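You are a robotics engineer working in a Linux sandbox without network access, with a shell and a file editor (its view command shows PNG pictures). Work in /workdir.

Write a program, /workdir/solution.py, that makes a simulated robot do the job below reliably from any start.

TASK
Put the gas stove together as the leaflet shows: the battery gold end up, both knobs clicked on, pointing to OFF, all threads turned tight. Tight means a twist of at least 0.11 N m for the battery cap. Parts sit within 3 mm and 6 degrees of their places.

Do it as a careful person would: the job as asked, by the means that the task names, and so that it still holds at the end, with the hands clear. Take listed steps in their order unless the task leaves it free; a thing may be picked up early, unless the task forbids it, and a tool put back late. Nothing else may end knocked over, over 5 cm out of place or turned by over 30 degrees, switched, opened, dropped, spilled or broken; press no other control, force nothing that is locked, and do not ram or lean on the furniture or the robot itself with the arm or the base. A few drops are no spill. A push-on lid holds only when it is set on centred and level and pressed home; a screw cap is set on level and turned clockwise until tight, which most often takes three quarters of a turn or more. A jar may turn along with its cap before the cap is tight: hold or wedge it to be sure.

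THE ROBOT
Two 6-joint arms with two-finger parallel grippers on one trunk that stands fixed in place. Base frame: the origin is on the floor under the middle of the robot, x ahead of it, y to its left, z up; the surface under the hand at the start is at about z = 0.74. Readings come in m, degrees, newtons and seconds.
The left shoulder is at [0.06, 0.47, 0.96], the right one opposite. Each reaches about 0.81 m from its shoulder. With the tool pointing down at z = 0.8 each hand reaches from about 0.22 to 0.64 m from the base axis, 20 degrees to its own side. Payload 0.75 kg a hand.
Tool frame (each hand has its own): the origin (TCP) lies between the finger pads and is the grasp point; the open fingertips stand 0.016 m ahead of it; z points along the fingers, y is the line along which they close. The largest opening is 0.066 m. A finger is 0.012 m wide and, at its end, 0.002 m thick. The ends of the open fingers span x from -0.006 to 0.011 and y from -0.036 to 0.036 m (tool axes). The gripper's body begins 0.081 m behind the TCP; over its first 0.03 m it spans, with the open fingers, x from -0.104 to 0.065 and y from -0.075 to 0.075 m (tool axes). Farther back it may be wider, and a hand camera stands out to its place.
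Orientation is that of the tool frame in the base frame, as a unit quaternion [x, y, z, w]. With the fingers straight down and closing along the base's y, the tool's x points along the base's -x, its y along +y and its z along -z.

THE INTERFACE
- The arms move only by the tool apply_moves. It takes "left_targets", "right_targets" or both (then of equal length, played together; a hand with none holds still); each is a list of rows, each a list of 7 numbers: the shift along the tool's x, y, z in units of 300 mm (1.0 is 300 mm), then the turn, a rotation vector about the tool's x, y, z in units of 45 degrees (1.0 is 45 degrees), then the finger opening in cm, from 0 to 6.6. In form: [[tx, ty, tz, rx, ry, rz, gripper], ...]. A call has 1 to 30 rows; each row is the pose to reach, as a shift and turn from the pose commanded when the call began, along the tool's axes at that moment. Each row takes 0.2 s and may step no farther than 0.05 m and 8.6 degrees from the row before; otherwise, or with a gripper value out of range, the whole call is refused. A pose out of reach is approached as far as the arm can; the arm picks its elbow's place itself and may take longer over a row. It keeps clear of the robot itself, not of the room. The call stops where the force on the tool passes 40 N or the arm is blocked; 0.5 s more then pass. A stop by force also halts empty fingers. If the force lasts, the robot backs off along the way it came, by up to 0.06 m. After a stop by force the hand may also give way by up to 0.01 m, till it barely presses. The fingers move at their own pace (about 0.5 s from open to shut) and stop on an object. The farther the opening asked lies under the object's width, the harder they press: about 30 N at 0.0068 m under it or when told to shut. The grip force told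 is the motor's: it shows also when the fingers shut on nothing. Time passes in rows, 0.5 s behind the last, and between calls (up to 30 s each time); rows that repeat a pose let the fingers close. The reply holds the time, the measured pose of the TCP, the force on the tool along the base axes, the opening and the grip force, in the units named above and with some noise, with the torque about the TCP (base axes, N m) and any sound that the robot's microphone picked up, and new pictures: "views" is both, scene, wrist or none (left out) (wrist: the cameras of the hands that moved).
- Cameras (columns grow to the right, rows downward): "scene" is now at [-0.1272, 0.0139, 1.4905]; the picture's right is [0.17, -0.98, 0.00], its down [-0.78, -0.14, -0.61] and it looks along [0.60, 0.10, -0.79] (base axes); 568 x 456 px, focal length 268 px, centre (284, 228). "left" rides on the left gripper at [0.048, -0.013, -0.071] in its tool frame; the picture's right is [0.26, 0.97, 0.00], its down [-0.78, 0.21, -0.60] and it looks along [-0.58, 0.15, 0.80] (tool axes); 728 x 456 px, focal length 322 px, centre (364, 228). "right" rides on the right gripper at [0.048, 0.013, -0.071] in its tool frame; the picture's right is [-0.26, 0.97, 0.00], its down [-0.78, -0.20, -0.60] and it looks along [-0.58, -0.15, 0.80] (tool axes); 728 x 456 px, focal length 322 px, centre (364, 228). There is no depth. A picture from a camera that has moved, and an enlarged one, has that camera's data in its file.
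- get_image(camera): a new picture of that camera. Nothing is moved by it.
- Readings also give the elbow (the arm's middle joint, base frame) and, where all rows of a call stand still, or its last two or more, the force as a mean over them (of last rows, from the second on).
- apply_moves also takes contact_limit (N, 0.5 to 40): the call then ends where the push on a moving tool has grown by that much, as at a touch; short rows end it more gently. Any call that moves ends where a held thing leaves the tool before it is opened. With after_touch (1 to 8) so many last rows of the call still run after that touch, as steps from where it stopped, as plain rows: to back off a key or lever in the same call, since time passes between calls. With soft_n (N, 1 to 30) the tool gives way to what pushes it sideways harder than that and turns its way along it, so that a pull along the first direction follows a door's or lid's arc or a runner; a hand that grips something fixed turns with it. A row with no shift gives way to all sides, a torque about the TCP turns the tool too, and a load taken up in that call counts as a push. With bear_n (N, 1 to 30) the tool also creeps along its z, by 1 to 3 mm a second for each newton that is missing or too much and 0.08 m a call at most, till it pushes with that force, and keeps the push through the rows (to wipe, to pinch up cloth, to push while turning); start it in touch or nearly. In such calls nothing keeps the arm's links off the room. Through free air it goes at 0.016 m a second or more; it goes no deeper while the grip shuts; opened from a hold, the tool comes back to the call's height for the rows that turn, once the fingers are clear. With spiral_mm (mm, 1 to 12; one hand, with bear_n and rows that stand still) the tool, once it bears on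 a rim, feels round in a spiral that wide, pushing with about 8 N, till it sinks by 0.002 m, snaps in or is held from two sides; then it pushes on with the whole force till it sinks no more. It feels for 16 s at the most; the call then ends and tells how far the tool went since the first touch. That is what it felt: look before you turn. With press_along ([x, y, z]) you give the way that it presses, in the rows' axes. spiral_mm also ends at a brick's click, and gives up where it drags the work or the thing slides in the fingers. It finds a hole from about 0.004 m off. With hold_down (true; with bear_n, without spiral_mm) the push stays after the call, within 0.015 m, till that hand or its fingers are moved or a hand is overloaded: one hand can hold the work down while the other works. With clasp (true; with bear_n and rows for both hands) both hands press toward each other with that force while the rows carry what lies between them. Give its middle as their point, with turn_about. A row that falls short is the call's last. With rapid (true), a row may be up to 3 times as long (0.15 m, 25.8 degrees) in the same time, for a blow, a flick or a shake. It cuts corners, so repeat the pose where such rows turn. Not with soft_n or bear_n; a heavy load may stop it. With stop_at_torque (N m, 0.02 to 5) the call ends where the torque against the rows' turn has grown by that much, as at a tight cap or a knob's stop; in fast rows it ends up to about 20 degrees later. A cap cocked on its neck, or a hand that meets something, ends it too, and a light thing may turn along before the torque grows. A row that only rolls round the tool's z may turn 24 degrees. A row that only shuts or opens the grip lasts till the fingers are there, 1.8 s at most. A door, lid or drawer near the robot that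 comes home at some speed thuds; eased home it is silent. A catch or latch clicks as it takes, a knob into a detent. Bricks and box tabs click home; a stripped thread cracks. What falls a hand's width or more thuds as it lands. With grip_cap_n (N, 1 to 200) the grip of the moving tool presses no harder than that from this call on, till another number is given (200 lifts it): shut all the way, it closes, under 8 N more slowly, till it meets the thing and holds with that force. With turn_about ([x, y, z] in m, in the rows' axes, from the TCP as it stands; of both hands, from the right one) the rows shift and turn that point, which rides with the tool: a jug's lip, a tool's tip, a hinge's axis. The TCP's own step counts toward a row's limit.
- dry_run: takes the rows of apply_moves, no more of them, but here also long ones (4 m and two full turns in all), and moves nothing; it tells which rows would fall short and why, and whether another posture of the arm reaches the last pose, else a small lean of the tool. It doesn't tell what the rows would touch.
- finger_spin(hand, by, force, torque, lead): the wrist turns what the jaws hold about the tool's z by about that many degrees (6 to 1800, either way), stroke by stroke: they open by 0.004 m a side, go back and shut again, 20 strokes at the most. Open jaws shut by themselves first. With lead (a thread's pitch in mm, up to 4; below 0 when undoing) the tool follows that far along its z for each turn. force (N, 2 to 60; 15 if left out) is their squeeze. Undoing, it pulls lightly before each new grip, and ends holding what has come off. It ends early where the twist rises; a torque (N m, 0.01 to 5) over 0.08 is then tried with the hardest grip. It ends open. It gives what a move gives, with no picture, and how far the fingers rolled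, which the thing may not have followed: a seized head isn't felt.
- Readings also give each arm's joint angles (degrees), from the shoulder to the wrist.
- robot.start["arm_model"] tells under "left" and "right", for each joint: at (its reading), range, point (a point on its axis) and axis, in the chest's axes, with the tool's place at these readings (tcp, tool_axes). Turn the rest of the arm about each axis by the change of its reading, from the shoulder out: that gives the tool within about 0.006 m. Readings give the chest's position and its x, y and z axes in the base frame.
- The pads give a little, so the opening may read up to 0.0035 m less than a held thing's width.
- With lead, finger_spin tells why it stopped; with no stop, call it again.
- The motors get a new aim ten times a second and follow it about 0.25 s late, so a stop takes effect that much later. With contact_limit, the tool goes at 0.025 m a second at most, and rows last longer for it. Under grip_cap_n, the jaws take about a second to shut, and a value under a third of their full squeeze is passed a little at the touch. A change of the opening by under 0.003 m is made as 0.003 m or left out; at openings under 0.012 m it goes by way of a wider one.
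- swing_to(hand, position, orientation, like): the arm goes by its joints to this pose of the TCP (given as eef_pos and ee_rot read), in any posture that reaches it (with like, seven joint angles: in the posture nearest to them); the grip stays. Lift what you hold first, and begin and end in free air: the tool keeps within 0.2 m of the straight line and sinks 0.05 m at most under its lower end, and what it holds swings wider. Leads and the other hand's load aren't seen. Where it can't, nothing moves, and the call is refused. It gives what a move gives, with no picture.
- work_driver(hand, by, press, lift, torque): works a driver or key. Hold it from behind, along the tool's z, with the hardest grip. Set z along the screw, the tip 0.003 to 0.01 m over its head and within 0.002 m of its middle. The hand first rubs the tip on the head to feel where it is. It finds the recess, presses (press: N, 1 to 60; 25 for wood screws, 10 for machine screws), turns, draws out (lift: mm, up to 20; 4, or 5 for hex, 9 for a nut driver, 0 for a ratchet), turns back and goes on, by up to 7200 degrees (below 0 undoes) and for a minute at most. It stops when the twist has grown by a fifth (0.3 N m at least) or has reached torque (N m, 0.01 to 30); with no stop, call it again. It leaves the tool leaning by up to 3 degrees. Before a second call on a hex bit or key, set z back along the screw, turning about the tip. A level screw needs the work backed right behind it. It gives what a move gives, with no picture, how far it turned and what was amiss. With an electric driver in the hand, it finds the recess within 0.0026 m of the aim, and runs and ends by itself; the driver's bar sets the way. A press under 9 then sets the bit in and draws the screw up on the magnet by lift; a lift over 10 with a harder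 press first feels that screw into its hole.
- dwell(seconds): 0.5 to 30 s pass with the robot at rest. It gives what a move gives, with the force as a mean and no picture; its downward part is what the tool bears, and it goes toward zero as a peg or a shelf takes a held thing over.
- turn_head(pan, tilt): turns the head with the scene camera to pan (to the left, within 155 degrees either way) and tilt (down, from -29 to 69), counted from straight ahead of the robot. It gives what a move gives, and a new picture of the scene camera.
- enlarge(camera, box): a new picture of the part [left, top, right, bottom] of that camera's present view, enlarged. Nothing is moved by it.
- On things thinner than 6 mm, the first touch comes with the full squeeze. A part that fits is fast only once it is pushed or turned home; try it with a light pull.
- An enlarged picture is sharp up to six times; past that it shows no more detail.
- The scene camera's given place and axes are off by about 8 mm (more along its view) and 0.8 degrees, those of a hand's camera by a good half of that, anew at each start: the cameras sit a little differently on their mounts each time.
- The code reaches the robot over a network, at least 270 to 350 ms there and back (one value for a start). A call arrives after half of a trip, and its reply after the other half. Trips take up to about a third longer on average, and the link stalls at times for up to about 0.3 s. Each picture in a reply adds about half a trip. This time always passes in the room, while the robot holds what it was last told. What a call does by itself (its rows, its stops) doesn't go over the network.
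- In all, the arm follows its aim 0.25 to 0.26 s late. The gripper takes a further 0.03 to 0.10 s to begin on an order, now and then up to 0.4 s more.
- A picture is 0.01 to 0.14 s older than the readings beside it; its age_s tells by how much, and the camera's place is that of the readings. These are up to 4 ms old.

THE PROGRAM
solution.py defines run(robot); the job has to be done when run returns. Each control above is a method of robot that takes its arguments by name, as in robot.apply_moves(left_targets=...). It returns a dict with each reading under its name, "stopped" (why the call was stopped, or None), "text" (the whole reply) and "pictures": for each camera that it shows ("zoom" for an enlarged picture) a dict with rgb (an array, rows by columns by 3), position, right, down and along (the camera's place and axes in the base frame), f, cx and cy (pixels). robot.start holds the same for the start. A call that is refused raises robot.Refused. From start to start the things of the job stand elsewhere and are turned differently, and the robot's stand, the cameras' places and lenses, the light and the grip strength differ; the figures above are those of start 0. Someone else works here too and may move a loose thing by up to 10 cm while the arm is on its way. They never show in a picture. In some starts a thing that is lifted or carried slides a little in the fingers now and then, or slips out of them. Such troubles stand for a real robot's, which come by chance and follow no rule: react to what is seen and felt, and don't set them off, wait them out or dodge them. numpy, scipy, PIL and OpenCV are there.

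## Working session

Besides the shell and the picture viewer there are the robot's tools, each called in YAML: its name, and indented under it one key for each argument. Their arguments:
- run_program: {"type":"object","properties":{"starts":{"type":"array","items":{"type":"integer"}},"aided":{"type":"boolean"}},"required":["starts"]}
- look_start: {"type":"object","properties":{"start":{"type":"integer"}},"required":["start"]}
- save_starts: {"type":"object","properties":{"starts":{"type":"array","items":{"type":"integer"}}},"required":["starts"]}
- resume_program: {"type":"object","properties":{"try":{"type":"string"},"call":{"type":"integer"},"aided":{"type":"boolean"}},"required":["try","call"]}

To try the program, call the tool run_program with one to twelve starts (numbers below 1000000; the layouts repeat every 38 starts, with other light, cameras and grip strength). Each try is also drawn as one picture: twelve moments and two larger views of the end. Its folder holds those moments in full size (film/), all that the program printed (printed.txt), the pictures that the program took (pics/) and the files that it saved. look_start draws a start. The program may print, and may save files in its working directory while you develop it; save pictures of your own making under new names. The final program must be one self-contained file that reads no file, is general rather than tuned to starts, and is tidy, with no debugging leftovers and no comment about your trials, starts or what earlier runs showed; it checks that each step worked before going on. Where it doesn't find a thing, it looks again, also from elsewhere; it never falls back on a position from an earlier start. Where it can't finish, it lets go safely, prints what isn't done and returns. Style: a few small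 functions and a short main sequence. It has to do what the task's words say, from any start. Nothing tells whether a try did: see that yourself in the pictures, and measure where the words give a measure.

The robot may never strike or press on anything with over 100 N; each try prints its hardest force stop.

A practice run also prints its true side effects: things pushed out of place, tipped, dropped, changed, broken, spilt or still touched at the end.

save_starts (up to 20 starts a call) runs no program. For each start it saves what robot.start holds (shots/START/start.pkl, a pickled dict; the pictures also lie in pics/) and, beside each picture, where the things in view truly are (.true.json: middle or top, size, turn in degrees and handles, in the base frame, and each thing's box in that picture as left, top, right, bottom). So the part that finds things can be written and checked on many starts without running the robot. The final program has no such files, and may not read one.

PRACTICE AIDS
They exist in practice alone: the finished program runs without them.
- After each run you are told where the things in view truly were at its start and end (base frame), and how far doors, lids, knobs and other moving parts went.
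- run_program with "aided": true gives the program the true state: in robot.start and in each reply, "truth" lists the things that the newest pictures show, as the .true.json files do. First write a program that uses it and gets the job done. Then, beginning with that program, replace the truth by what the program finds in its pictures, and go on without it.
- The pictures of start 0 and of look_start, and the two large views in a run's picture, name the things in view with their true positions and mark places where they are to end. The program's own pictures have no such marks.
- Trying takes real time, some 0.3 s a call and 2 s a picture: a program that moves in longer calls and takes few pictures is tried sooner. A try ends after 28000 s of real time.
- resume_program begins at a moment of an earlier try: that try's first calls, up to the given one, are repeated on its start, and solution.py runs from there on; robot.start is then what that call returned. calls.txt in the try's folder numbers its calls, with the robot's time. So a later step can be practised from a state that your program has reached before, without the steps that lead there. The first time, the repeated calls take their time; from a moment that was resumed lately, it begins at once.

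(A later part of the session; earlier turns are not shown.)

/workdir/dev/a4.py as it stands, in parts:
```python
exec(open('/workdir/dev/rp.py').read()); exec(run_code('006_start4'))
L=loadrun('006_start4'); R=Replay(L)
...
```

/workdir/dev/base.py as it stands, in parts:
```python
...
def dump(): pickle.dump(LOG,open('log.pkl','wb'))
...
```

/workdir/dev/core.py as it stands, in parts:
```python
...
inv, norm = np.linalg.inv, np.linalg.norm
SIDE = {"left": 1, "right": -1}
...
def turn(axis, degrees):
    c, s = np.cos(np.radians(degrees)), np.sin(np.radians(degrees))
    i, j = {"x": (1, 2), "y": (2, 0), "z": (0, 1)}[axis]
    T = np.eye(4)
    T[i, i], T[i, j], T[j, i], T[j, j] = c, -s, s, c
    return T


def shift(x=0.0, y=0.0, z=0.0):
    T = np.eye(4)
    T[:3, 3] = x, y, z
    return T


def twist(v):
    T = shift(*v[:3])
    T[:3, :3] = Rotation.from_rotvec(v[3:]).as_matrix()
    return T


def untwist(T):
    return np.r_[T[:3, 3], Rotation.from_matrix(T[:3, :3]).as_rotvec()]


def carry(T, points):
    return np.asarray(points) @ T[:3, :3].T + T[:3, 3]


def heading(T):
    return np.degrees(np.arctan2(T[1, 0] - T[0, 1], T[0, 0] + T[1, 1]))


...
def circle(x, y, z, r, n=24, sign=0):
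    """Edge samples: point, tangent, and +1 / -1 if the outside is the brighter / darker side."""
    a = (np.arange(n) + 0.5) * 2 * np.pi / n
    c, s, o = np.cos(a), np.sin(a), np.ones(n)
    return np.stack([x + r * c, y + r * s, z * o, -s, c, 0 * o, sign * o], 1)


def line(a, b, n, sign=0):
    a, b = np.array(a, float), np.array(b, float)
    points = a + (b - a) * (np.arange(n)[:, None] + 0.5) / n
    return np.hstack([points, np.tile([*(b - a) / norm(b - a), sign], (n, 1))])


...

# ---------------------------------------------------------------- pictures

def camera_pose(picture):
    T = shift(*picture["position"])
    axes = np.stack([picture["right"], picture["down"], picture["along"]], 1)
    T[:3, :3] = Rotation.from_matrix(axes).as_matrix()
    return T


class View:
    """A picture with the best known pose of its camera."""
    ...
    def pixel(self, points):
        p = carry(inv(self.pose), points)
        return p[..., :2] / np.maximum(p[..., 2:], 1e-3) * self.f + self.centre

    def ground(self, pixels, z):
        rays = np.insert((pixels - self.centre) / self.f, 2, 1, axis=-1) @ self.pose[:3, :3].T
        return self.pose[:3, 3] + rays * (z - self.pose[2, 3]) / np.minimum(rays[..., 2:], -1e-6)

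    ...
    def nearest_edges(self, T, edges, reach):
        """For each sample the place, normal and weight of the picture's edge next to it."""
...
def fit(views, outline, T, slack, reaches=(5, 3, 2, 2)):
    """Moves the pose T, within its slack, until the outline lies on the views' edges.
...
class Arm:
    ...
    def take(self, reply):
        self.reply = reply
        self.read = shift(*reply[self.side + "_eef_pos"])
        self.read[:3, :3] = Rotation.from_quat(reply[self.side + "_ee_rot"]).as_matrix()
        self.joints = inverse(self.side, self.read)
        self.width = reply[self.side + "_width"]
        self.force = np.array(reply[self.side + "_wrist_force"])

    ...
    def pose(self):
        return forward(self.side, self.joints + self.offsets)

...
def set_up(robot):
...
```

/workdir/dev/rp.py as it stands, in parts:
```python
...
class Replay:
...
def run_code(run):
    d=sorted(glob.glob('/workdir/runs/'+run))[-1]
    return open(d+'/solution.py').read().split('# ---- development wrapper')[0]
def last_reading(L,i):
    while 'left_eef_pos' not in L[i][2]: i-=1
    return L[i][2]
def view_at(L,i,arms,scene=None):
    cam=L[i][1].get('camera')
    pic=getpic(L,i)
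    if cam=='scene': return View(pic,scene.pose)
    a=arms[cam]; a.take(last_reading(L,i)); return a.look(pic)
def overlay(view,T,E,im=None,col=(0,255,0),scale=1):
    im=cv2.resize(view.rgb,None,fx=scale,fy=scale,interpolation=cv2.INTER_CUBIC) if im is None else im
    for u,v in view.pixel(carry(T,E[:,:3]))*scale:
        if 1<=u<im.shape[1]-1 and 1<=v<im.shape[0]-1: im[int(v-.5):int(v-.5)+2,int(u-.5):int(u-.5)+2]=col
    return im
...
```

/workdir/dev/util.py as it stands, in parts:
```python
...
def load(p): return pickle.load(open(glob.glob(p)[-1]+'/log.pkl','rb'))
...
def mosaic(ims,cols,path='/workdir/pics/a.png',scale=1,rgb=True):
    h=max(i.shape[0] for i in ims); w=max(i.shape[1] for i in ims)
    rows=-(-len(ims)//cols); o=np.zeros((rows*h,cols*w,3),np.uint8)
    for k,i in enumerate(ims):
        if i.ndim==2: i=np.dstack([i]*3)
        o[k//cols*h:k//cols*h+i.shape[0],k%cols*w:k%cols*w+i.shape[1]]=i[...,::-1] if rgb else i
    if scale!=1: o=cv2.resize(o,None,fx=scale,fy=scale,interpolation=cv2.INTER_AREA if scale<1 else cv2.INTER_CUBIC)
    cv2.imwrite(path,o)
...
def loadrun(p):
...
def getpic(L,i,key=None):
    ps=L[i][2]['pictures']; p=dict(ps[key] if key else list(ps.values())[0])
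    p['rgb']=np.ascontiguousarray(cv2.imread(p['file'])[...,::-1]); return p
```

```bash
cd /workdir && cat > /tmp/t.py <<'E'
exec(open('/workdir/dev/util.py').read())
D=pickle.load(open('runs/007_start10/dyn.pkl','rb'))
q0=D[0][2]; a0=D[0][1]
for d in D[:70]:
    print(d[0][:2],np.round(d[2]-q0,2),'lag',np.round(d[2]-d[1],2),np.round((d[5]-d[4])[:3,3]*1e3,1))
E
python /tmp/t.py
```

```text
st [0. 0. 0. 0. 0. 0.] lag [ 0.1   0.31  1.36  0.15  0.12 -0.55] [ -5.3   5.6 -10. ]
cr [-0.04  0.32 -0.36  0.04 -0.07  0.1 ] lag [ 0.02  0.58  1.08  0.15  0.   -0.49] [ -4.5   4.1 -10.8]
cr [-0.02  0.36 -0.52 -0.05 -0.1   0.25] lag [ 0.    0.55  1.    0.02 -0.06 -0.37] [ -4.3   3.3 -10.1]
cr [-0.01  0.4  -0.59 -0.05 -0.07  0.26] lag [-0.03  0.53  1.01 -0.02 -0.07 -0.41] [ -4.6   2.9 -10. ]
cr [-0.01  0.39 -0.6  -0.06 -0.05  0.37] lag [-0.07  0.47  1.08 -0.06 -0.09 -0.34] [-5.   2.6 -9.8]
cr [-0.01  0.43 -0.68 -0.06 -0.01  0.38] lag [-0.11  0.44  1.08 -0.11 -0.09 -0.37] [-5.3  2.3 -9.6]
cr [-0.02  0.53 -0.88 -0.06  0.1   0.37] lag [-0.16  0.48  0.96 -0.15 -0.02 -0.42] [-5.3  1.6 -9.3]
cr [-0.01  0.55 -0.89 -0.06  0.07  0.41] lag [-0.19  0.44  1.03 -0.19 -0.09 -0.41] [-5.7  1.3 -9.4]
cr [ 0.05  0.57 -0.94 -0.07  0.11  0.58] lag [-0.17  0.41  1.06 -0.24 -0.09 -0.28] [-5.7  1.4 -9.2]
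cr [ 0.15  0.6  -0.99 -0.08  0.13  0.69] lag [-0.11  0.37  1.09 -0.28 -0.12 -0.22] [-5.6  1.7 -9. ]
cr [ 0.15  0.58 -0.97 -0.07  0.13  0.58] lag [-0.15  0.29  1.19 -0.32 -0.15 -0.36] [-6.   1.5 -8.8]
cr [ 0.12  1.   -1.52  0.07  0.55  1.08] lag [-0.22  0.65  0.72 -0.22  0.22  0.1 ] [-5.7  0.8 -9.6]
cr [ 0.16  1.   -1.47  0.03  0.24  1.03] lag [-0.22  0.59  0.85 -0.3  -0.12  0.  ] [-5.3  0.3 -9.7]
cr [ 0.19  1.01 -1.52  0.02  0.27  1.05] lag [-0.24  0.55  0.88 -0.34 -0.13 -0.01] [-5.5  0.1 -9.5]
cr [ 0.39  0.99 -1.52  0.01  0.3   1.12] lag [-0.07  0.46  0.96 -0.4  -0.15  0.01] [-5.   1.3 -9.2]
cr [ 0.37  1.08 -1.77  0.17  0.76  1.05] lag [-0.13  0.49  0.79 -0.27  0.28 -0.1 ] [-5.5  1.5 -8.6]
cr [ 0.35  1.13 -1.86  0.18  0.79  1.03] lag [-0.19  0.48  0.78 -0.31  0.27 -0.16] [-5.9  1.  -8.5]
cr [ 0.45  1.21 -1.9   0.17  0.75  1.01] lag [-0.14  0.5   0.82 -0.35  0.19 -0.21] [-5.6  1.2 -8.8]
cr [ 0.46  1.24 -1.97  0.17  0.79  1.03] lag [-0.16  0.47  0.83 -0.4   0.19 -0.24] [-5.9  0.9 -8.6]
cr [ 0.51  1.26 -1.93  0.55  0.71  1.2 ] lag [-0.15  0.44  0.95 -0.06  0.07 -0.11] [-5.3  1.9 -8.9]
cr [ 0.52  1.31 -2.04  0.55  0.77  1.21] lag [-0.18  0.43  0.92 -0.1   0.09 -0.13] [-5.5  1.6 -8.7]
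cr [ 0.52  1.38 -2.09  0.55  0.75  1.22] lag [-0.22  0.43  0.95 -0.14  0.03 -0.17] [-5.7  1.2 -8.9]
cr [ 0.52  1.54 -2.47  0.55  0.97  1.22] lag [-0.26  0.53  0.65 -0.18  0.21 -0.21] [-5.4  0.3 -8.3]
cr [ 0.62  1.63 -2.44  0.55  0.85  1.17] lag [-0.2   0.56  0.76 -0.22  0.05 -0.3 ] [-5.2  0.6 -9. ]
cr [ 0.73  1.75 -2.54  0.5   0.94  1.19] lag [-0.13  0.63  0.74 -0.3   0.09 -0.31] [-5.   1.  -9.5]
cr [ 0.75  1.71 -2.48  0.54  0.81  1.2 ] lag [-0.15  0.52  0.88 -0.31 -0.07 -0.35] [-5.2  0.8 -9.3]
cr [ 0.83  1.8  -2.63  0.65  0.9   1.24] lag [-0.11  0.55  0.81 -0.24 -0.02 -0.34] [-4.7  1.3 -9.2]
cr [ 0.86  1.83 -2.7   0.65  0.94  1.28] lag [-0.12  0.52  0.82 -0.28 -0.02 -0.35] [-4.9  1.1 -9. ]
cr [ 0.9   1.96 -3.    0.64  1.47  1.68] lag [-0.12  0.59  0.6  -0.33  0.47  0.02] [-5.5  1.3 -8.6]
cr [ 0.9   2.07 -3.2   0.64  1.56  1.69] lag [-0.16  0.65  0.48 -0.37  0.51 -0.02] [-5.4  0.7 -8.5]
cr [ 0.98  2.11 -3.22  0.63  1.54  1.77] lag [-0.12  0.62  0.54 -0.41  0.46  0.03] [-5.4  0.9 -8.5]
cr [ 1.03  2.14 -3.26  1.01  1.54  1.95] lag [-0.11  0.59  0.58 -0.08  0.41  0.16] [-4.7  1.8 -8.4]
cr [ 1.04  2.22 -3.42  1.01  1.62  1.96] lag [-0.15  0.61  0.5  -0.12  0.45  0.13] [-4.8  1.3 -8.2]
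cr [ 1.04  2.29 -3.56  1.01  1.68  1.96] lag [-0.18  0.62  0.44 -0.16  0.48  0.09] [-4.9  0.9 -8. ]
cr [ 1.05  2.31 -3.62  1.01  1.72  1.98] lag [-0.21  0.58  0.46 -0.2   0.48  0.07] [-5.2  0.6 -7.8]
cr [ 1.12  2.41 -3.6   1.01  1.61  1.9 ] lag [-0.18  0.62  0.56 -0.24  0.33 -0.05] [-5.1  0.7 -8.6]
cr [ 1.08  2.38 -3.57  1.16  1.53  1.8 ] lag [-0.26  0.53  0.67 -0.12  0.21 -0.19] [-5.3  0.4 -8.3]
cr [ 1.19  2.5  -3.7   1.12  1.65  1.82] lag [-0.19  0.59  0.62 -0.2   0.29 -0.2 ] [-5.2  0.8 -8.6]
cr [ 1.32  2.51 -3.75  1.12  1.68  1.95] lag [-0.11  0.55  0.65 -0.25  0.27 -0.12] [-4.9  1.3 -8.4]
cr [ 1.31  2.48 -3.7   1.15  1.55  1.93] lag [-0.15  0.45  0.78 -0.26  0.11 -0.18] [-5.1  0.9 -8.2]
cr [ 1.38  2.48 -3.79  1.41  1.59  2.17] lag [-0.12  0.39  0.77 -0.04  0.11  0.02] [-4.5  1.6 -7.6]
st [ 1.35  2.54 -3.92  1.53  1.69  2.11] lag [-0.15  0.45  0.64  0.08  0.21 -0.04] [-4.2  1.6 -7.5]
st [ 1.36  2.58 -4.01  1.52  1.74  2.12] lag [-0.15  0.49  0.55  0.08  0.26 -0.03] [-4.   1.5 -7.4]
st [ 1.34  2.62 -4.02  1.53  1.71  2.1 ] lag [-0.16  0.53  0.54  0.08  0.23 -0.05] [-4.   1.3 -7.7]
st [ 1.34  2.57 -3.95  1.56  1.58  2.08] lag [-0.16  0.48  0.61  0.11  0.1  -0.06] [-3.8  1.3 -7.6]
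ba [ 1.39  2.68 -4.04  1.52  1.67  2.15] lag [-0.07  0.65  0.44  0.11  0.23  0.04] [-3.1  1.9 -8.2]
ba [ 1.39  2.67 -4.04  1.52  1.68  2.15] lag [-0.03  0.7   0.36  0.15  0.28  0.08] [-2.7  2.2 -8.2]
ba [ 1.39  2.7  -4.09  1.52  1.7   2.15] lag [0.01 0.79 0.23 0.19 0.34 0.12] [-2.2  2.4 -8.3]
ba [ 1.35  2.72 -4.13  1.53  1.73  1.97] lag [ 0.01  0.87  0.11  0.24  0.41 -0.02] [-1.8  2.4 -8.4]
ba [ 1.36  2.75 -4.18  1.49  1.85  1.99] lag [ 0.06  0.97 -0.02  0.24  0.57  0.04] [-1.6  2.8 -8.7]
ba [ 1.41  2.75 -4.17  1.37  1.81  2.08] lag [ 0.15  1.02 -0.09  0.16  0.57  0.17] [-1.1  3.1 -8.8]
ba [ 1.4   2.74 -4.16  1.37  1.81  2.06] lag [ 0.18  1.08 -0.16  0.21  0.61  0.19] [-0.7  3.3 -8.9]
ba [ 1.4   2.75 -4.15  1.37  1.79  2.06] lag [ 0.22  1.14 -0.23  0.25  0.63  0.23] [-0.3  3.5 -9.1]
ba [ 1.38  2.75 -4.14  1.37  1.79  2.04] lag [ 0.24  1.2  -0.3   0.29  0.67  0.26] [ 0.1  3.7 -9.2]
ba [ 1.34  2.7  -3.99  0.95  1.44  2.03] lag [ 0.24  1.22 -0.23 -0.1   0.36  0.28] [-0.1  2.3 -9.7]
ba [ 1.33  2.73 -3.98  0.95  1.4   2.02] lag [ 0.27  1.31 -0.3  -0.06  0.36  0.31] [  0.4   2.5 -10.2]
ba [ 1.3   2.68 -3.76  0.92  1.34  2.  ] lag [ 0.28  1.32 -0.16 -0.05  0.34  0.33] [ -0.1   3.  -11. ]
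ba [ 1.3   2.67 -3.72  0.92  1.31  1.99] lag [ 0.32  1.37 -0.2  -0.01  0.35  0.36] [  0.2   3.3 -11.2]
ba [ 1.3   2.71 -3.8   0.88  1.46  2.  ] lag [ 0.36  1.47 -0.36 -0.    0.54  0.42] [  0.5   3.6 -11.3]
ba [ 1.29  2.69 -3.56  0.89  1.24  1.99] lag [ 0.39  1.5  -0.2   0.04  0.36  0.44] [  0.5   4.  -12.4]
ba [ 1.21  2.76 -3.49  0.94  1.36  2.  ] lag [ 0.35  1.63 -0.21  0.13  0.52  0.49] [ -0.    4.3 -13.5]
ba [ 1.2   2.74 -3.46  0.94  1.35  1.99] lag [ 0.38  1.68 -0.26  0.17  0.54  0.52] [  0.3   4.6 -13.6]
ba [ 1.05  2.72 -3.44  0.94  1.35  1.99] lag [ 0.27  1.71 -0.32  0.22  0.59  0.56] [ -0.1   3.9 -13.7]
ba [ 0.96  2.67 -3.34  0.99  1.2   1.88] lag [ 0.22  1.72 -0.3   0.3   0.48  0.49] [  0.1   3.6 -13.8]
ba [ 0.88  2.63 -3.26  0.99  1.16  1.79] lag [ 0.18  1.75 -0.3   0.34  0.47  0.44] [ -0.1   3.4 -14. ]
ba [ 0.87  2.56 -2.55  0.81  0.35  1.42] lag [ 0.21  1.73  0.33  0.2  -0.29  0.12] [ -0.6   3.5 -17. ]
ba [ 0.85  2.54 -2.52  0.81  0.33  1.4 ] lag [ 0.23  1.77  0.28  0.25 -0.27  0.13] [ -0.4   3.7 -17.1]
ba [ 0.75  2.51 -2.55  0.83  0.4   1.19] lag [ 0.17  1.81  0.17  0.3  -0.16 -0.04] [ -0.4   3.3 -16.8]
ba [ 0.72  2.4  -2.21  0.79  0.29  1.16] lag [ 0.17  1.75  0.43  0.31 -0.23 -0.02] [ -1.2   4.  -17.7]
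ba [ 0.64  2.39 -2.2   0.8   0.29  1.09] lag [ 0.14  1.8   0.36  0.35 -0.2  -0.06] [ -1.1   3.7 -17.8]
```

```bash
cd /workdir && cat > /tmp/t.py <<'E'
exec(open('/workdir/dev/util.py').read())
out=pickle.load(open('/tmp/o.pkl','rb'))
P=np.array([(a[3]-b[2],b[3]-a[3],b[3]-b[2]) for a,b in zip(out,out[1:]) if b[1]==1 and 212<b[0]<452])
ims=[]
for j in range(6):
    im=np.full((400,500,3),255,np.uint8); c=[0,1.2,.5,0,.1,0][j]; s=[250,120,120,150,150,150][j]
    for g in np.arange(-2,2.1,.5):
        cv2.line(im,(int(250+g*s),0),(int(250+g*s),400),(220,220,220) if g else (120,120,120)); cv2.line(im,(0,int(200-g*s)),(500,int(200-g*s)),(220,220,220) if g else (120,120,120))
    for p,dq,l in P[:,:,j]: cv2.circle(im,(int(250-(p-c)*s),int(200-dq*s)),2,(200,0,0),-1)
    ims.append(im)
mosaic(ims,3)
E
python /tmp/t.py
```

```text
(no output)
```

View /workdir/pics/a.png

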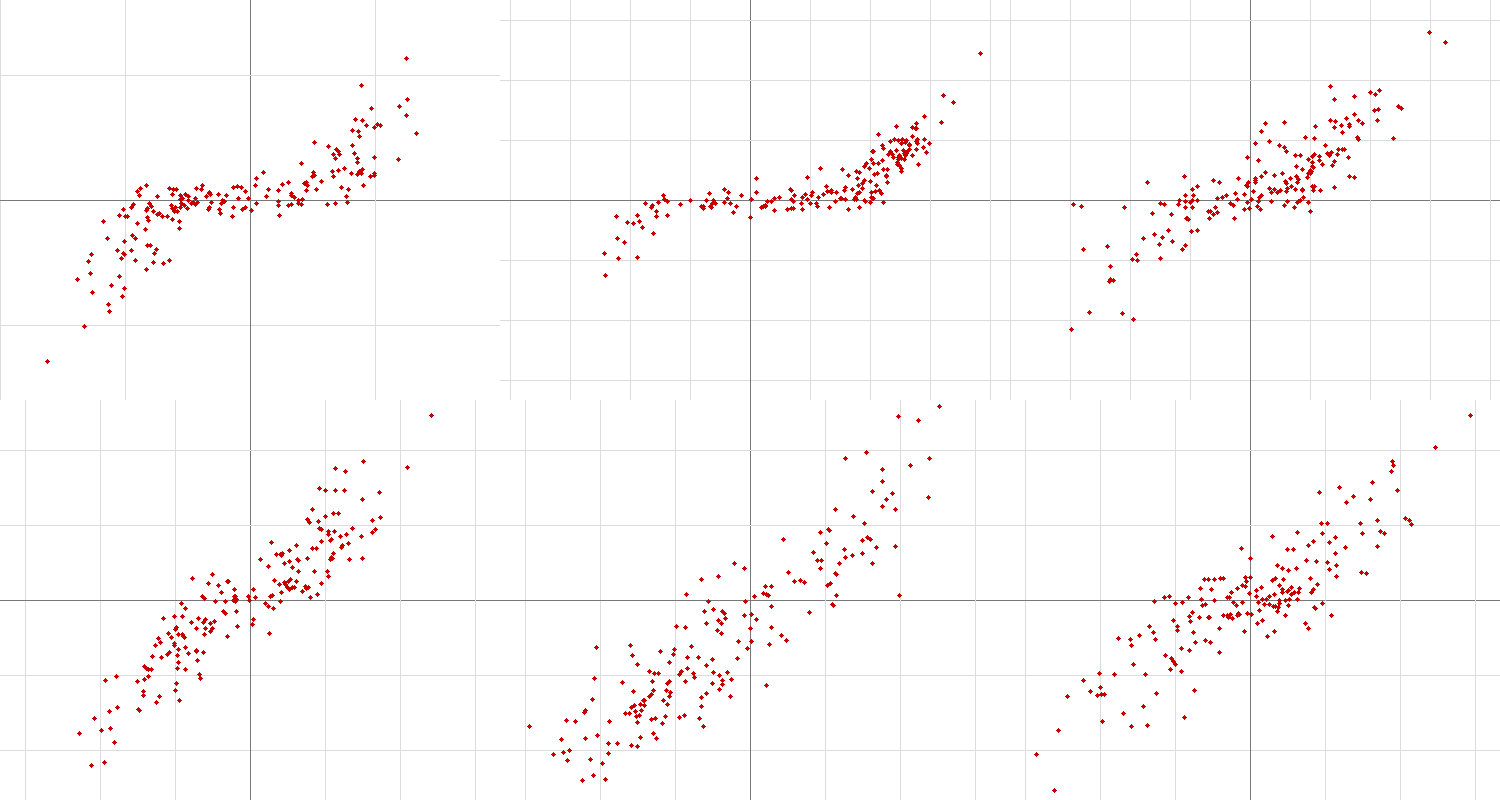

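```bash
cd /workdir && cat > dev/a5.py <<'E'
exec(open('/workdir/dev/rp.py').read()); exec(open('/workdir/dev/core.py').read())
L=loadrun('006_start4')
def readpose(r,h):
    T=shift(*r[h+'_eef_pos']); T[:3,:3]=Rotation.from_quat(r[h+'_ee_rot']).as_matrix(); return T
V=[]
for i in (81,84,86):
    r=last_reading(L,i); p=getpic(L,i); V.append((View(p,inv(readpose(r,'left'))@camera_pose(p)),r['left_width'])); print(r['left_width'],p['f'])
def edges(p,w):
    t,a,b,c,x1=p; out=[]
    for s in (1,-1):
        y=s*w/2
        out+=[line((x1,y+s*t,.016),(x1+a*.03,y+s*(t+b*.03),-.014),20),line((-.006,y,.016),(-.006-c*.03,y,-.014),20),line((-.005,y,.016),(.005,y,.016),8)]
    return np.vstack(out)
pix=[[(0,0,(494,181)),(0,0,(728,312)),(0,1,(477,208)),(0,1,(535,455)),(0,3,(250,121)),(0,3,(0,128)),(0,4,(252,150)),(0,4,(90,455))],
 [(1,0,(450,171)),(1,0,(660,290)),(1,1,(436,199)),(1,1,(485,455)),(1,3,(303,134)),(1,3,(0,164)),(1,4,(303,162)),(1,4,(163,455))],
 [(2,0,(415,162)),(2,0,(580,268)),(2,1,(404,192)),(2,1,(425,455)),(2,3,(342,143)),(2,3,(115,186)),(2,4,(341,171)),(2,4,(250,455))]]
def res0(x):
    out=[]
    for k,e,uv in sum(pix,[]):
        v,w=V[k]; E=edges(np.r_[x[:4],.006],w); i0=[0,20,40,48,68,88][e]
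        a,b=v.pixel(E[[i0,i0+19],:3]+x[4:7]); d=(b-a)/norm(b-a); out.append(d[0]*(uv[1]-a[1])-d[1]*(uv[0]-a[0]))
    for k,(v,w) in enumerate(V):
        out+=list(v.pixel(np.array([-.006,w/2,.016])+x[4:7])-pix[k][2][2]); out+=list(v.pixel(np.array([-.006,-w/2,.016])+x[4:7])-pix[k][6][2])
    return np.array(out)
r=least_squares(res0,[.002,.2,.4,.2,0,0,0],x_scale=.01); print(r.x*1e3,r.fun)
x=np.r_[r.x[:4],.006,r.x[4:],0,0,0]
for w_ in (4,2,2):
    obs=[v.nearest_edges(twist(x[5:]),edges(x[:5],w),w_) for v,w in V]
    def res(y): return np.concatenate([((v.pixel(carry(twist(y[5:]),edges(y[:5],w)[:,:3]))-o[0])*o[1]).sum(1)*o[2] for (v,w),o in zip(V,obs)]+[y[8:]/.005])
    r=least_squares(res,x,loss='cauchy',f_scale=.5,x_scale=.01); x=r.x
print(x*1e3,r.fun.std())
mosaic([overlay(v,twist(x[5:]),edges(x[:5],w),scale=1) for v,w in V],2)
P=x[:5]; out=[]
for s in range(38):
    st=pickle.load(open(f'shots/{s}/start.pkl','rb'))
    for h in SIDE:
        p=st['pictures'][h]; v=View(p,inv(readpose(st,h))@camera_pose(p)); E=edges(P,st[h+'_width']); best=None
        for g in [(0,0,0)]+[d*.004*k for d in np.eye(3) for k in(1,-1)]:
            T,_,share=fit([v],lambda e:E,shift(*g),np.r_[[.005]*3,[.003]*3],(25,12,6,3,2))
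            if best is None or share>best[0]: best=(share,T)
        out.append(np.r_[best[0],untwist(best[1])*1e3])
out=np.array(out); print(np.sort(out[:,0])); 
for k in (0,1): print(out[k::2].mean(0),out[k::2].std(0))
print(out[58:60],out[8:10])
E
python dev/a5.py
```

```text
0.066 322.2
0.04 322.2
0.02 322.2
[-10.31  84.88 751.77 164.65  12.53  -1.85  -6.89] [  1.05   2.49  -2.06  11.71  -2.77   1.51  -6.69 -12.38   0.74  -2.81  -2.57  -8.89  -0.26   1.57  -9.17  28.79  -0.8    2.21  -3.88  -9.68   2.92  -1.74 -10.6   24.67  -2.83  -2.35  -8.13   0.89
  -3.11  -3.06  -9.96   0.78  -4.11  -3.97 -10.89   0.49]
[  1.46 207.07 430.65 176.09   3.9   11.1   -0.5   -6.47   0.82  -0.01 -10.48] 0.5681217557493898
[0.26 0.34 0.36 0.37 0.39 0.63 0.64 0.69 0.69 0.7  0.7  0.71 0.72 0.73 0.73 0.74 0.75 0.75 0.76 0.76 0.76 0.76 0.76 0.76 0.77 0.77 0.77 0.77 0.78 0.78 0.78 0.79 0.79 0.79 0.79 0.79 0.79 0.8  0.81
 0.81 0.82 0.82 0.82 0.82 0.82 0.82 0.82 0.83 0.83 0.84 0.84 0.84 0.84 0.84 0.84 0.85 0.85 0.85 0.86 0.86 0.86 0.86 0.87 0.88 0.88 0.89 0.89 0.9  0.9  0.91 0.91 0.91 0.91 0.92 0.94 0.97]
[ 0.77  4.2  -0.91 -0.54 -0.61  0.46  0.33] [0.15 3.93 2.82 6.15 1.3  0.72 2.15]
[ 0.79  5.    1.16 -0.5   1.04  0.63 -0.96] [0.12 3.23 2.47 4.74 1.24 0.7  2.17]
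[[  0.26   6.12   1.5  -26.73   0.02  -0.07  -0.36]
 [  0.82  10.21   4.47  -9.11  -1.14   0.36   3.35]] [[ 0.7  10.76 -0.09 -5.5   2.29  0.43 -4.83]
 [ 0.76  8.56  1.18 -9.02  3.18  0.38 -5.07]]
```

View /workdir/pics/a.png

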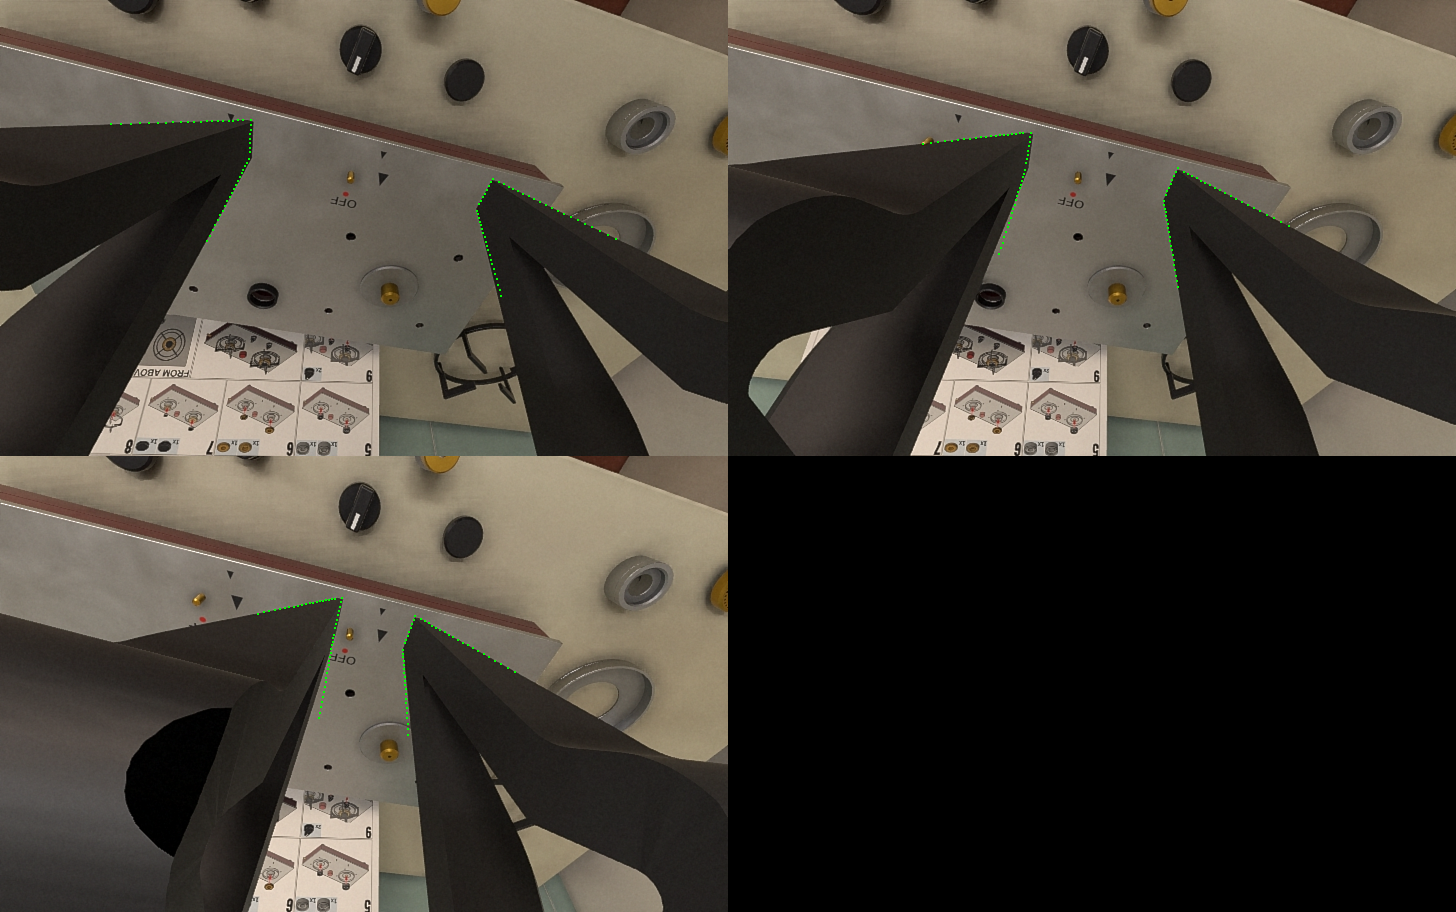

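```bash
cd /workdir && cat > dev/a6.py <<'E'
exec(open('/workdir/dev/a5.py').read().split('def edges')[0])
def edges(p,w):
    t,a,b,c,x1,x0,d,y0=p; out=[]
    for s in (1,-1):
        y=s*w/2
        out+=[line((x1,y+s*t,.016),(x1+a*.04,y+s*(t+b*.04),-.024),20),line((x0,y+s*y0,.016),(x0-c*.04,y+s*(y0+d*.04),-.024),20),line((x0+.001,y+s*y0,.016),(x1-.001,y+s*y0,.016),8)]
    return np.vstack(out)
P=np.array([.0015,.207,.43,.176,.0085,-.0014,.03,0])
G=[(V,np.array([.0065,-.0005,-.0065,0,0,0]))]
for s in range(38):
    st=pickle.load(open(f'shots/{s}/start.pkl','rb'))
    for h in SIDE:
        p=st['pictures'][h]; v=View(p,inv(readpose(st,h))@camera_pose(p)); E=edges(P,st[h+'_width']); best=None
        for g in [(0,0,0)]+[d*.004*k for d in np.eye(3) for k in(1,-1)]:
            T,_,share=fit([v],lambda e:E,shift(*g),np.r_[[.005]*3,[.003]*3],(25,12,6,3,2))
            if best is None or share>best[0]: best=(share,T)
        if best[0]>.6: G.append(([(v,st[h+'_width'])],untwist(best[1])))
print(len(G)); X=np.array([g[1] for g in G]); sp=np.array([.003,.003,.005,.005,.005,.005])
for w_ in (5,3,2,2,2):
    H=np.zeros((8,8)); g=np.zeros(8); keep=[]
    for k,(vs,_) in enumerate(G):
        obs=[v.nearest_edges(twist(X[k]),edges(P,w),w_) for v,w in vs]
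        def res(y): return np.concatenate([((v.pixel(carry(twist(y[8:]),edges(y[:8],w)[:,:3]))-o[0])*o[1]).sum(1)*o[2] for (v,w),o in zip(vs,obs)])
        y=np.r_[P,X[k]]; r=res(y); J=np.array([res(y+1e-6*e)-r for e in np.eye(14)]).T/1e-6
        W=(1 if k else 20)/(1+(r/(w_*.3))**2); A=J.T@(J*W[:,None]); b=J.T@(W*r); A[8:,8:]+=np.diag(sp**-2); b[8:]+=X[k]/sp**2
        K=A[:8,8:]@inv(A[8:,8:]); H+=A[:8,:8]-K@A[8:,:8]; g+=b[:8]-K@b[8:]; keep.append((A,b))
    dP=-np.linalg.solve(H+np.diag([1e6,1,1,1,1e6,1e6,1,1e6]),g); P=P+dP
    for k,(A,b) in enumerate(keep): X[k]-=np.linalg.solve(A[8:,8:],b[8:]+A[8:,:8]@dP)
    print(P*1e3,X[1:].mean(0)*1e3,X[1:].std(0)*1e3,X[0]*1e3)
mosaic([overlay(v,twist(X[0]),edges(P,w),scale=1) for v,w in V]+[overlay(G[5][0][0][0],twist(X[5]),edges(P,.066))],2,scale=.7)
pickle.dump((P,X[0]),open('dev/a6.pkl','wb'))
E
python dev/a6.py; grep -h "left\|right" runs/006_start4/printed.txt | head -3
```

```text
0.066 322.2
0.04 322.2
0.02 322.2
77
[  2.1  204.1  426.1  311.9    8.7   -1.06  79.04  -0.11] [-0.01  0.17 -0.51  0.13  0.09 -0.93] [3.93 2.74 5.   2.71 3.82 3.46] [ 6.   -0.06 -5.91  2.59 -4.53 -7.68]
[  2.1  204.3  424.57 346.86   8.77  -0.98  92.91  -0.13] [-0.06  0.16 -0.57 -0.01  0.1  -1.  ] [3.93 2.73 5.   2.92 4.07 3.67] [ 5.94 -0.07 -5.89  0.96 -4.36 -8.8 ]
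[  2.12 204.12 425.08 353.04   8.78  -0.97  95.91  -0.13] [-0.07  0.16 -0.59 -0.01  0.09 -1.01] [3.93 2.73 4.99 2.99 4.01 3.7 ] [ 5.92 -0.07 -5.91  1.01 -4.56 -8.92]
[  2.13 204.31 424.55 355.06   8.78  -0.96  96.93  -0.13] [-0.08  0.16 -0.58 -0.01  0.08 -1.01] [3.93 2.73 5.   3.   4.   3.74] [ 5.91 -0.07 -5.9   0.86 -4.54 -9.02]
[  2.13 204.17 424.99 355.86   8.78  -0.97  97.36  -0.13] [-0.08  0.16 -0.58 -0.01  0.08 -1.  ] [3.93 2.73 5.   3.01 4.   3.74] [ 5.91 -0.07 -5.9   0.78 -4.56 -9.07]
[38] left 6 [-0.74  0.02  0.16  1.72 -0.51  0.26] [-2.21  2.13  7.93] [0.17 0.05 0.05]
[38] right 5 [ 0.96 -0.04  0.28 -2.79 -0.43  1.84] [ 0.47 -1.56  9.93] [0.23 0.11 0.11]
```

```bash
cd /workdir && cat > dev/shape.py <<'E'
class Shape:
    """A solid made of turned profiles (x, y, [(r, z), ...]) and boxes (heading, low corner, high corner), in mm."""

    def __init__(self, profiles, boxes=()):
        self.profiles = [(np.array([x, y]) / 1000, np.array(corners) / 1000) for x, y, corners in profiles]
        self.boxes = [(turn("z", angle), np.array(low) / 1000, np.array(high) / 1000) for angle, low, high in boxes]
        self.sections, edges = [], []
        for centre, corners in self.profiles:
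            section = cv2.fillPoly(np.zeros((400, 400), np.uint8), [np.int32(corners * 4000 + 0.5)], 1)
            self.sections.append(cv2.erode(section, np.ones((3, 3))))
            edges += [circle(*centre, z, r, int(8 + 1200 * r)) for r, z in corners if r > 0]
        for frame, low, high in self.boxes:
            for a in itertools.product(*zip(low, high)):
                for k in np.flatnonzero((a == low) & (high - low > 0.007)):
                    ends = carry(frame, [a, np.where(np.arange(3) == k, high, a)])
                    edges.append(line(*ends, int(250 * (high - low)[k]) + 1))
        self.edges = np.vstack(edges)
        self.radius, self.height = norm(self.edges[:, :2], axis=1).max(), self.edges[:, 2].max()

    def holds(self, points):
        inside = np.zeros(points.shape[:-1], bool)
        for (centre, _), section in zip(self.profiles, self.sections):
            r, z = norm(points[..., :2] - centre, axis=-1), points[..., 2]
            inside |= (section[tuple(np.clip(np.int32(np.array([z, r]) * 4000 + 0.5), 0, 399))] > 0) & (z > 0)
        for frame, low, high in self.boxes:
            local = points @ frame[:3, :3]
            inside |= ((local > low + 0.0003) & (local < high - 0.0003)).all(-1)
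        return inside

    def outline(self, eye, floor=-1.0):
        """The edges that are seen from the eye; the last column marks those against the background."""
        edges = [self.edges]
        for centre, corners in self.profiles:
            way = eye[:2] - centre
            for (r, low), (above, high) in zip(corners, np.roll(corners, -1, 0)):
                for side in (1, -1) * int(r == above and high > low + 0.003):
                    a = np.arctan2(way[1], way[0]) + side * np.arccos(min(r / norm(way), 1))
                    x, y = centre + r * np.array([np.cos(a), np.sin(a)])
                    edges.append(line((x, y, low), (x, y, high), int(400 * (high - low)) + 1))
        edges = np.vstack(edges)
        edges = edges[edges[:, 2] >= floor]
        ray = (eye - edges[:, :3]) / norm(eye - edges[:, :3], axis=1, keepdims=True)
        steps = np.geomspace(0.001, 1.6 * self.radius + self.height, 22)[:, None, None]
        seen = ~self.holds(edges[:, :3] + steps * ray).any(0)
        edges, ray = edges[seen], ray[seen]
        return np.column_stack([edges, ~self.holds(edges[:, :3] - steps * ray).any(0)])
E
cat > dev/a7.py <<'E'
import itertools
exec(open('/workdir/dev/rp.py').read())
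def setup(run):
    exec(run_code(run),globals()); L=loadrun(run); arms,stove,scene=set_up(Replay(L)); exec(open('dev/shape.py').read(),globals()); return L,arms,stove
def dims(L,arms,groups,make,p,yawfree=False,reaches=(25,15,8,5,3,2),hold=0.3):
    V=[];T=[]
    for idx,T0 in groups:
        for i in idx: V.append(view_at(L,i,arms)); T.append(T0)
    p=np.array(p,float); p0=p.copy(); S=make(p)
    for k,v in enumerate(V):
        best=None
        for g in itertools.product((-.004,0,.004),(-.004,0,.004)):
            t,_,s=fit([v],lambda e:(lambda o:o[o[:,7]>0])(S.outline(e)),shift(*g,0)@T[k],[.005,.005,.0003,1e-4,1e-4,.05*yawfree],(25,15,8,5))
            if best is None or s>best[0]: best=(s,t)
        T[k]=best[1]
    for w in reaches:
        S=make(p); obs=[]
        for v,t in zip(V,T):
            eye=carry(inv(t),v.pose[:3,3]); E=S.outline(eye); o=v.nearest_edges(t,E,w); D=[]
            for j in range(len(p)):
                q=p.copy(); q[j]+=.002; E2=make(q).outline(eye)
                from scipy.spatial import cKDTree
                d,i=cKDTree(E2[:,:3]).query(E[:,:3]); D.append(np.where(d[:,None]<1e-5,E2[i,:3]-E[:,:3],0)/.002)
            obs.append((E,o,np.array(D)))
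        def res(y):
            out=[(y[:len(p)]+p-p0)*hold]
            for k,(v,t,(E,o,D)) in enumerate(zip(V,T,obs)):
                u=y[len(p)+4*k:][:4]; t2=t@shift(*u[:3]*1e-3)@turn('z',u[3]*yawfree)
                out+=[((v.pixel(carry(t2,E[:,:3]+np.tensordot(y[:len(p)],D,1)))-o[0])*o[1]).sum(1)*o[2]/w*2,[(t2[2,3]-groups[0][1][2,3])*3000]]
            return np.concatenate(out)
        y=least_squares(res,np.zeros(len(p)+4*len(V)),loss='cauchy',f_scale=.5).x; p=p+y[:len(p)]
        for k in range(len(V)): u=y[len(p)+4*k:][:4]; T[k]=T[k]@shift(*u[:3]*1e-3)@turn('z',u[3]*yawfree)
    S=make(p); print(p,[(np.round(t[:3,3]*1e3,1).tolist(),round(heading(t),1)) for t in T])
    return [overlay(v,t,S.outline(carry(inv(t),v.pose[:3,3]))) for v,t in zip(V,T)],T
if __name__=='__main__':
    L,arms,stove=setup('008*'); ims=[]
    o,T=dims(L,arms,[((470,472,474,476),stove@shift(-.099,.06))],lambda p:Shape([(0,0,[(0,0),(p[0],0),(p[0],p[1]),(p[2],p[3]),(0,p[3])])]),[3,15,2,16]); ims+=o[1:2]
    print([carry(inv(stove),t[:3,3])*1e3 for t in T])
    for i,t in zip((470,472,474,476),T):
        v=view_at(L,i,arms); red=(v.rgb[...,0].astype(int)-v.rgb[...,1]>70)&(v.rgb[...,1]<80)&(v.rgb[...,2]>20); yy,xx=np.nonzero(red)
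        print('dot-stem',(v.ground(np.array([xx.mean()+.5,yy.mean()+.5]),t[2,3])-t[:3,3])*1e3)
    ims+=dims(L,arms,[((479,481,483),shift(.313,.262,.74))],lambda p:Shape([(0,0,[(0,0),(p[0]-1,0),(p[0],1),(p[0],p[1]),(p[0],p[2]-1),(p[0]-1,p[2]),(p[3],p[2]),(p[3],50),(0,50)])]),[13,32,48.5,3.3])[0][:2]
    ims+=dims(L,arms,[((486,488,490),shift(.342,.051,.74)@turn('z',93)),((493,495,497),shift(.331,.131,.74)@turn('z',-55))],lambda p:Shape([(0,0,[(0,0),(p[0],0),(p[0],p[1]-p[2]),(p[0]-p[2],p[1]),(0,p[1])])],[(0,(-p[3],-p[4],p[1]),(p[5],p[4],p[6]))]),[17,16,1.5,17,5,17,27.5],True)[0][2:5]
    ims+=dims(L,arms,[((500,502,504),shift(.308,-.025,.74))],lambda p:Shape([(0,0,[(0,0),(p[0],0),(p[0],p[1]),(p[2],p[3]),(0,p[3])])]),[20.3,22.5,19,24])[0][1:2]
    L,arms,stove=setup('007*')
    def sup(p):
        R,a,z0,z1,pr,pa,pb,zb,zt,ri=p
        return Shape([(0,0,[(R-a,z0),(R+a,z0),(R+a,z1),(R-a,z1)])]+[(R*np.cos(t),R*np.sin(t),[(0,0),(pr,0),(pr,z0),(0,z0)]) for t in np.radians([0,90,180,270])],
          [b for t in(0,90,180,270) for b in((t,(R-pa,-pb,z1),(R+pa,pb,zb)),(t,(ri,-pb,zb),(R+pa,pb,zt)))])
    o,T=dims(L,arms,[((186,188),shift(.639,-.422,.74)@turn('z',-104+45)),((191,193),shift(.618,.401,.74)@turn('z',98+45))],sup,[82,2.3,19,25,2.7,4,2.5,53,64,27],True,(12,8,5,3,2,2))
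    mosaic(ims+o[:2],3,scale=.8)
E
python dev/a7.py
```

```text
[ 2.98 15.71  2.98 15.71] [([416.3, 159.7, 807.3], np.float64(-0.1)), ([416.1, 160.4, 810.7], np.float64(-0.1)), ([416.2, 160.4, 811.7], np.float64(-0.1)), ([416.5, 158.8, 810.2], np.float64(-0.1))]
[array([-99.96,  62.29,  -3.32]), array([-100.18,   63.01,    0.05]), array([-100.06,   63.03,    1.07]), array([-99.75,  61.43,  -0.45])]
dot-stem [21.7 -0.1  0. ]
dot-stem [20.53 -0.22  0.  ]
dot-stem [18.74 -0.5   0.  ]
dot-stem [20.53 -0.18  0.  ]
[12.81 32.83 48.99  3.3 ] [([314.5, 261.8, 741.0], np.float64(0.0)), ([314.1, 263.2, 741.1], np.float64(-0.0)), ([311.7, 265.2, 738.0], np.float64(0.0))]
[17.84 12.79  0.   16.35  5.32 16.54 27.03] [([343.6, 51.1, 739.9], np.float64(92.1)), ([343.5, 51.9, 739.2], np.float64(92.0)), ([342.7, 55.3, 736.3], np.float64(91.4)), ([332.1, 130.4, 740.3], np.float64(-56.6)), ([332.4, 131.4, 740.1], np.float64(-55.9)), ([330.6, 134.5, 737.3], np.float64(-55.9))]
[20.68 21.97 20.7  21.98] [([310.3, -26.8, 740.1], np.float64(-0.0)), ([309.4, -26.2, 739.8], np.float64(0.0)), ([311.4, -21.6, 742.2], np.float64(-0.0))]
[82.73  2.81 15.82 22.22  3.05  4.8   2.42 50.96 62.72 30.64] [([654.0, -415.3, 740.0], np.float64(-58.9)), ([655.9, -417.2, 741.4], np.float64(-58.9)), ([625.6, 406.9, 740.0], np.float64(143.2)), ([628.3, 405.4, 740.6], np.float64(143.2))]
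```

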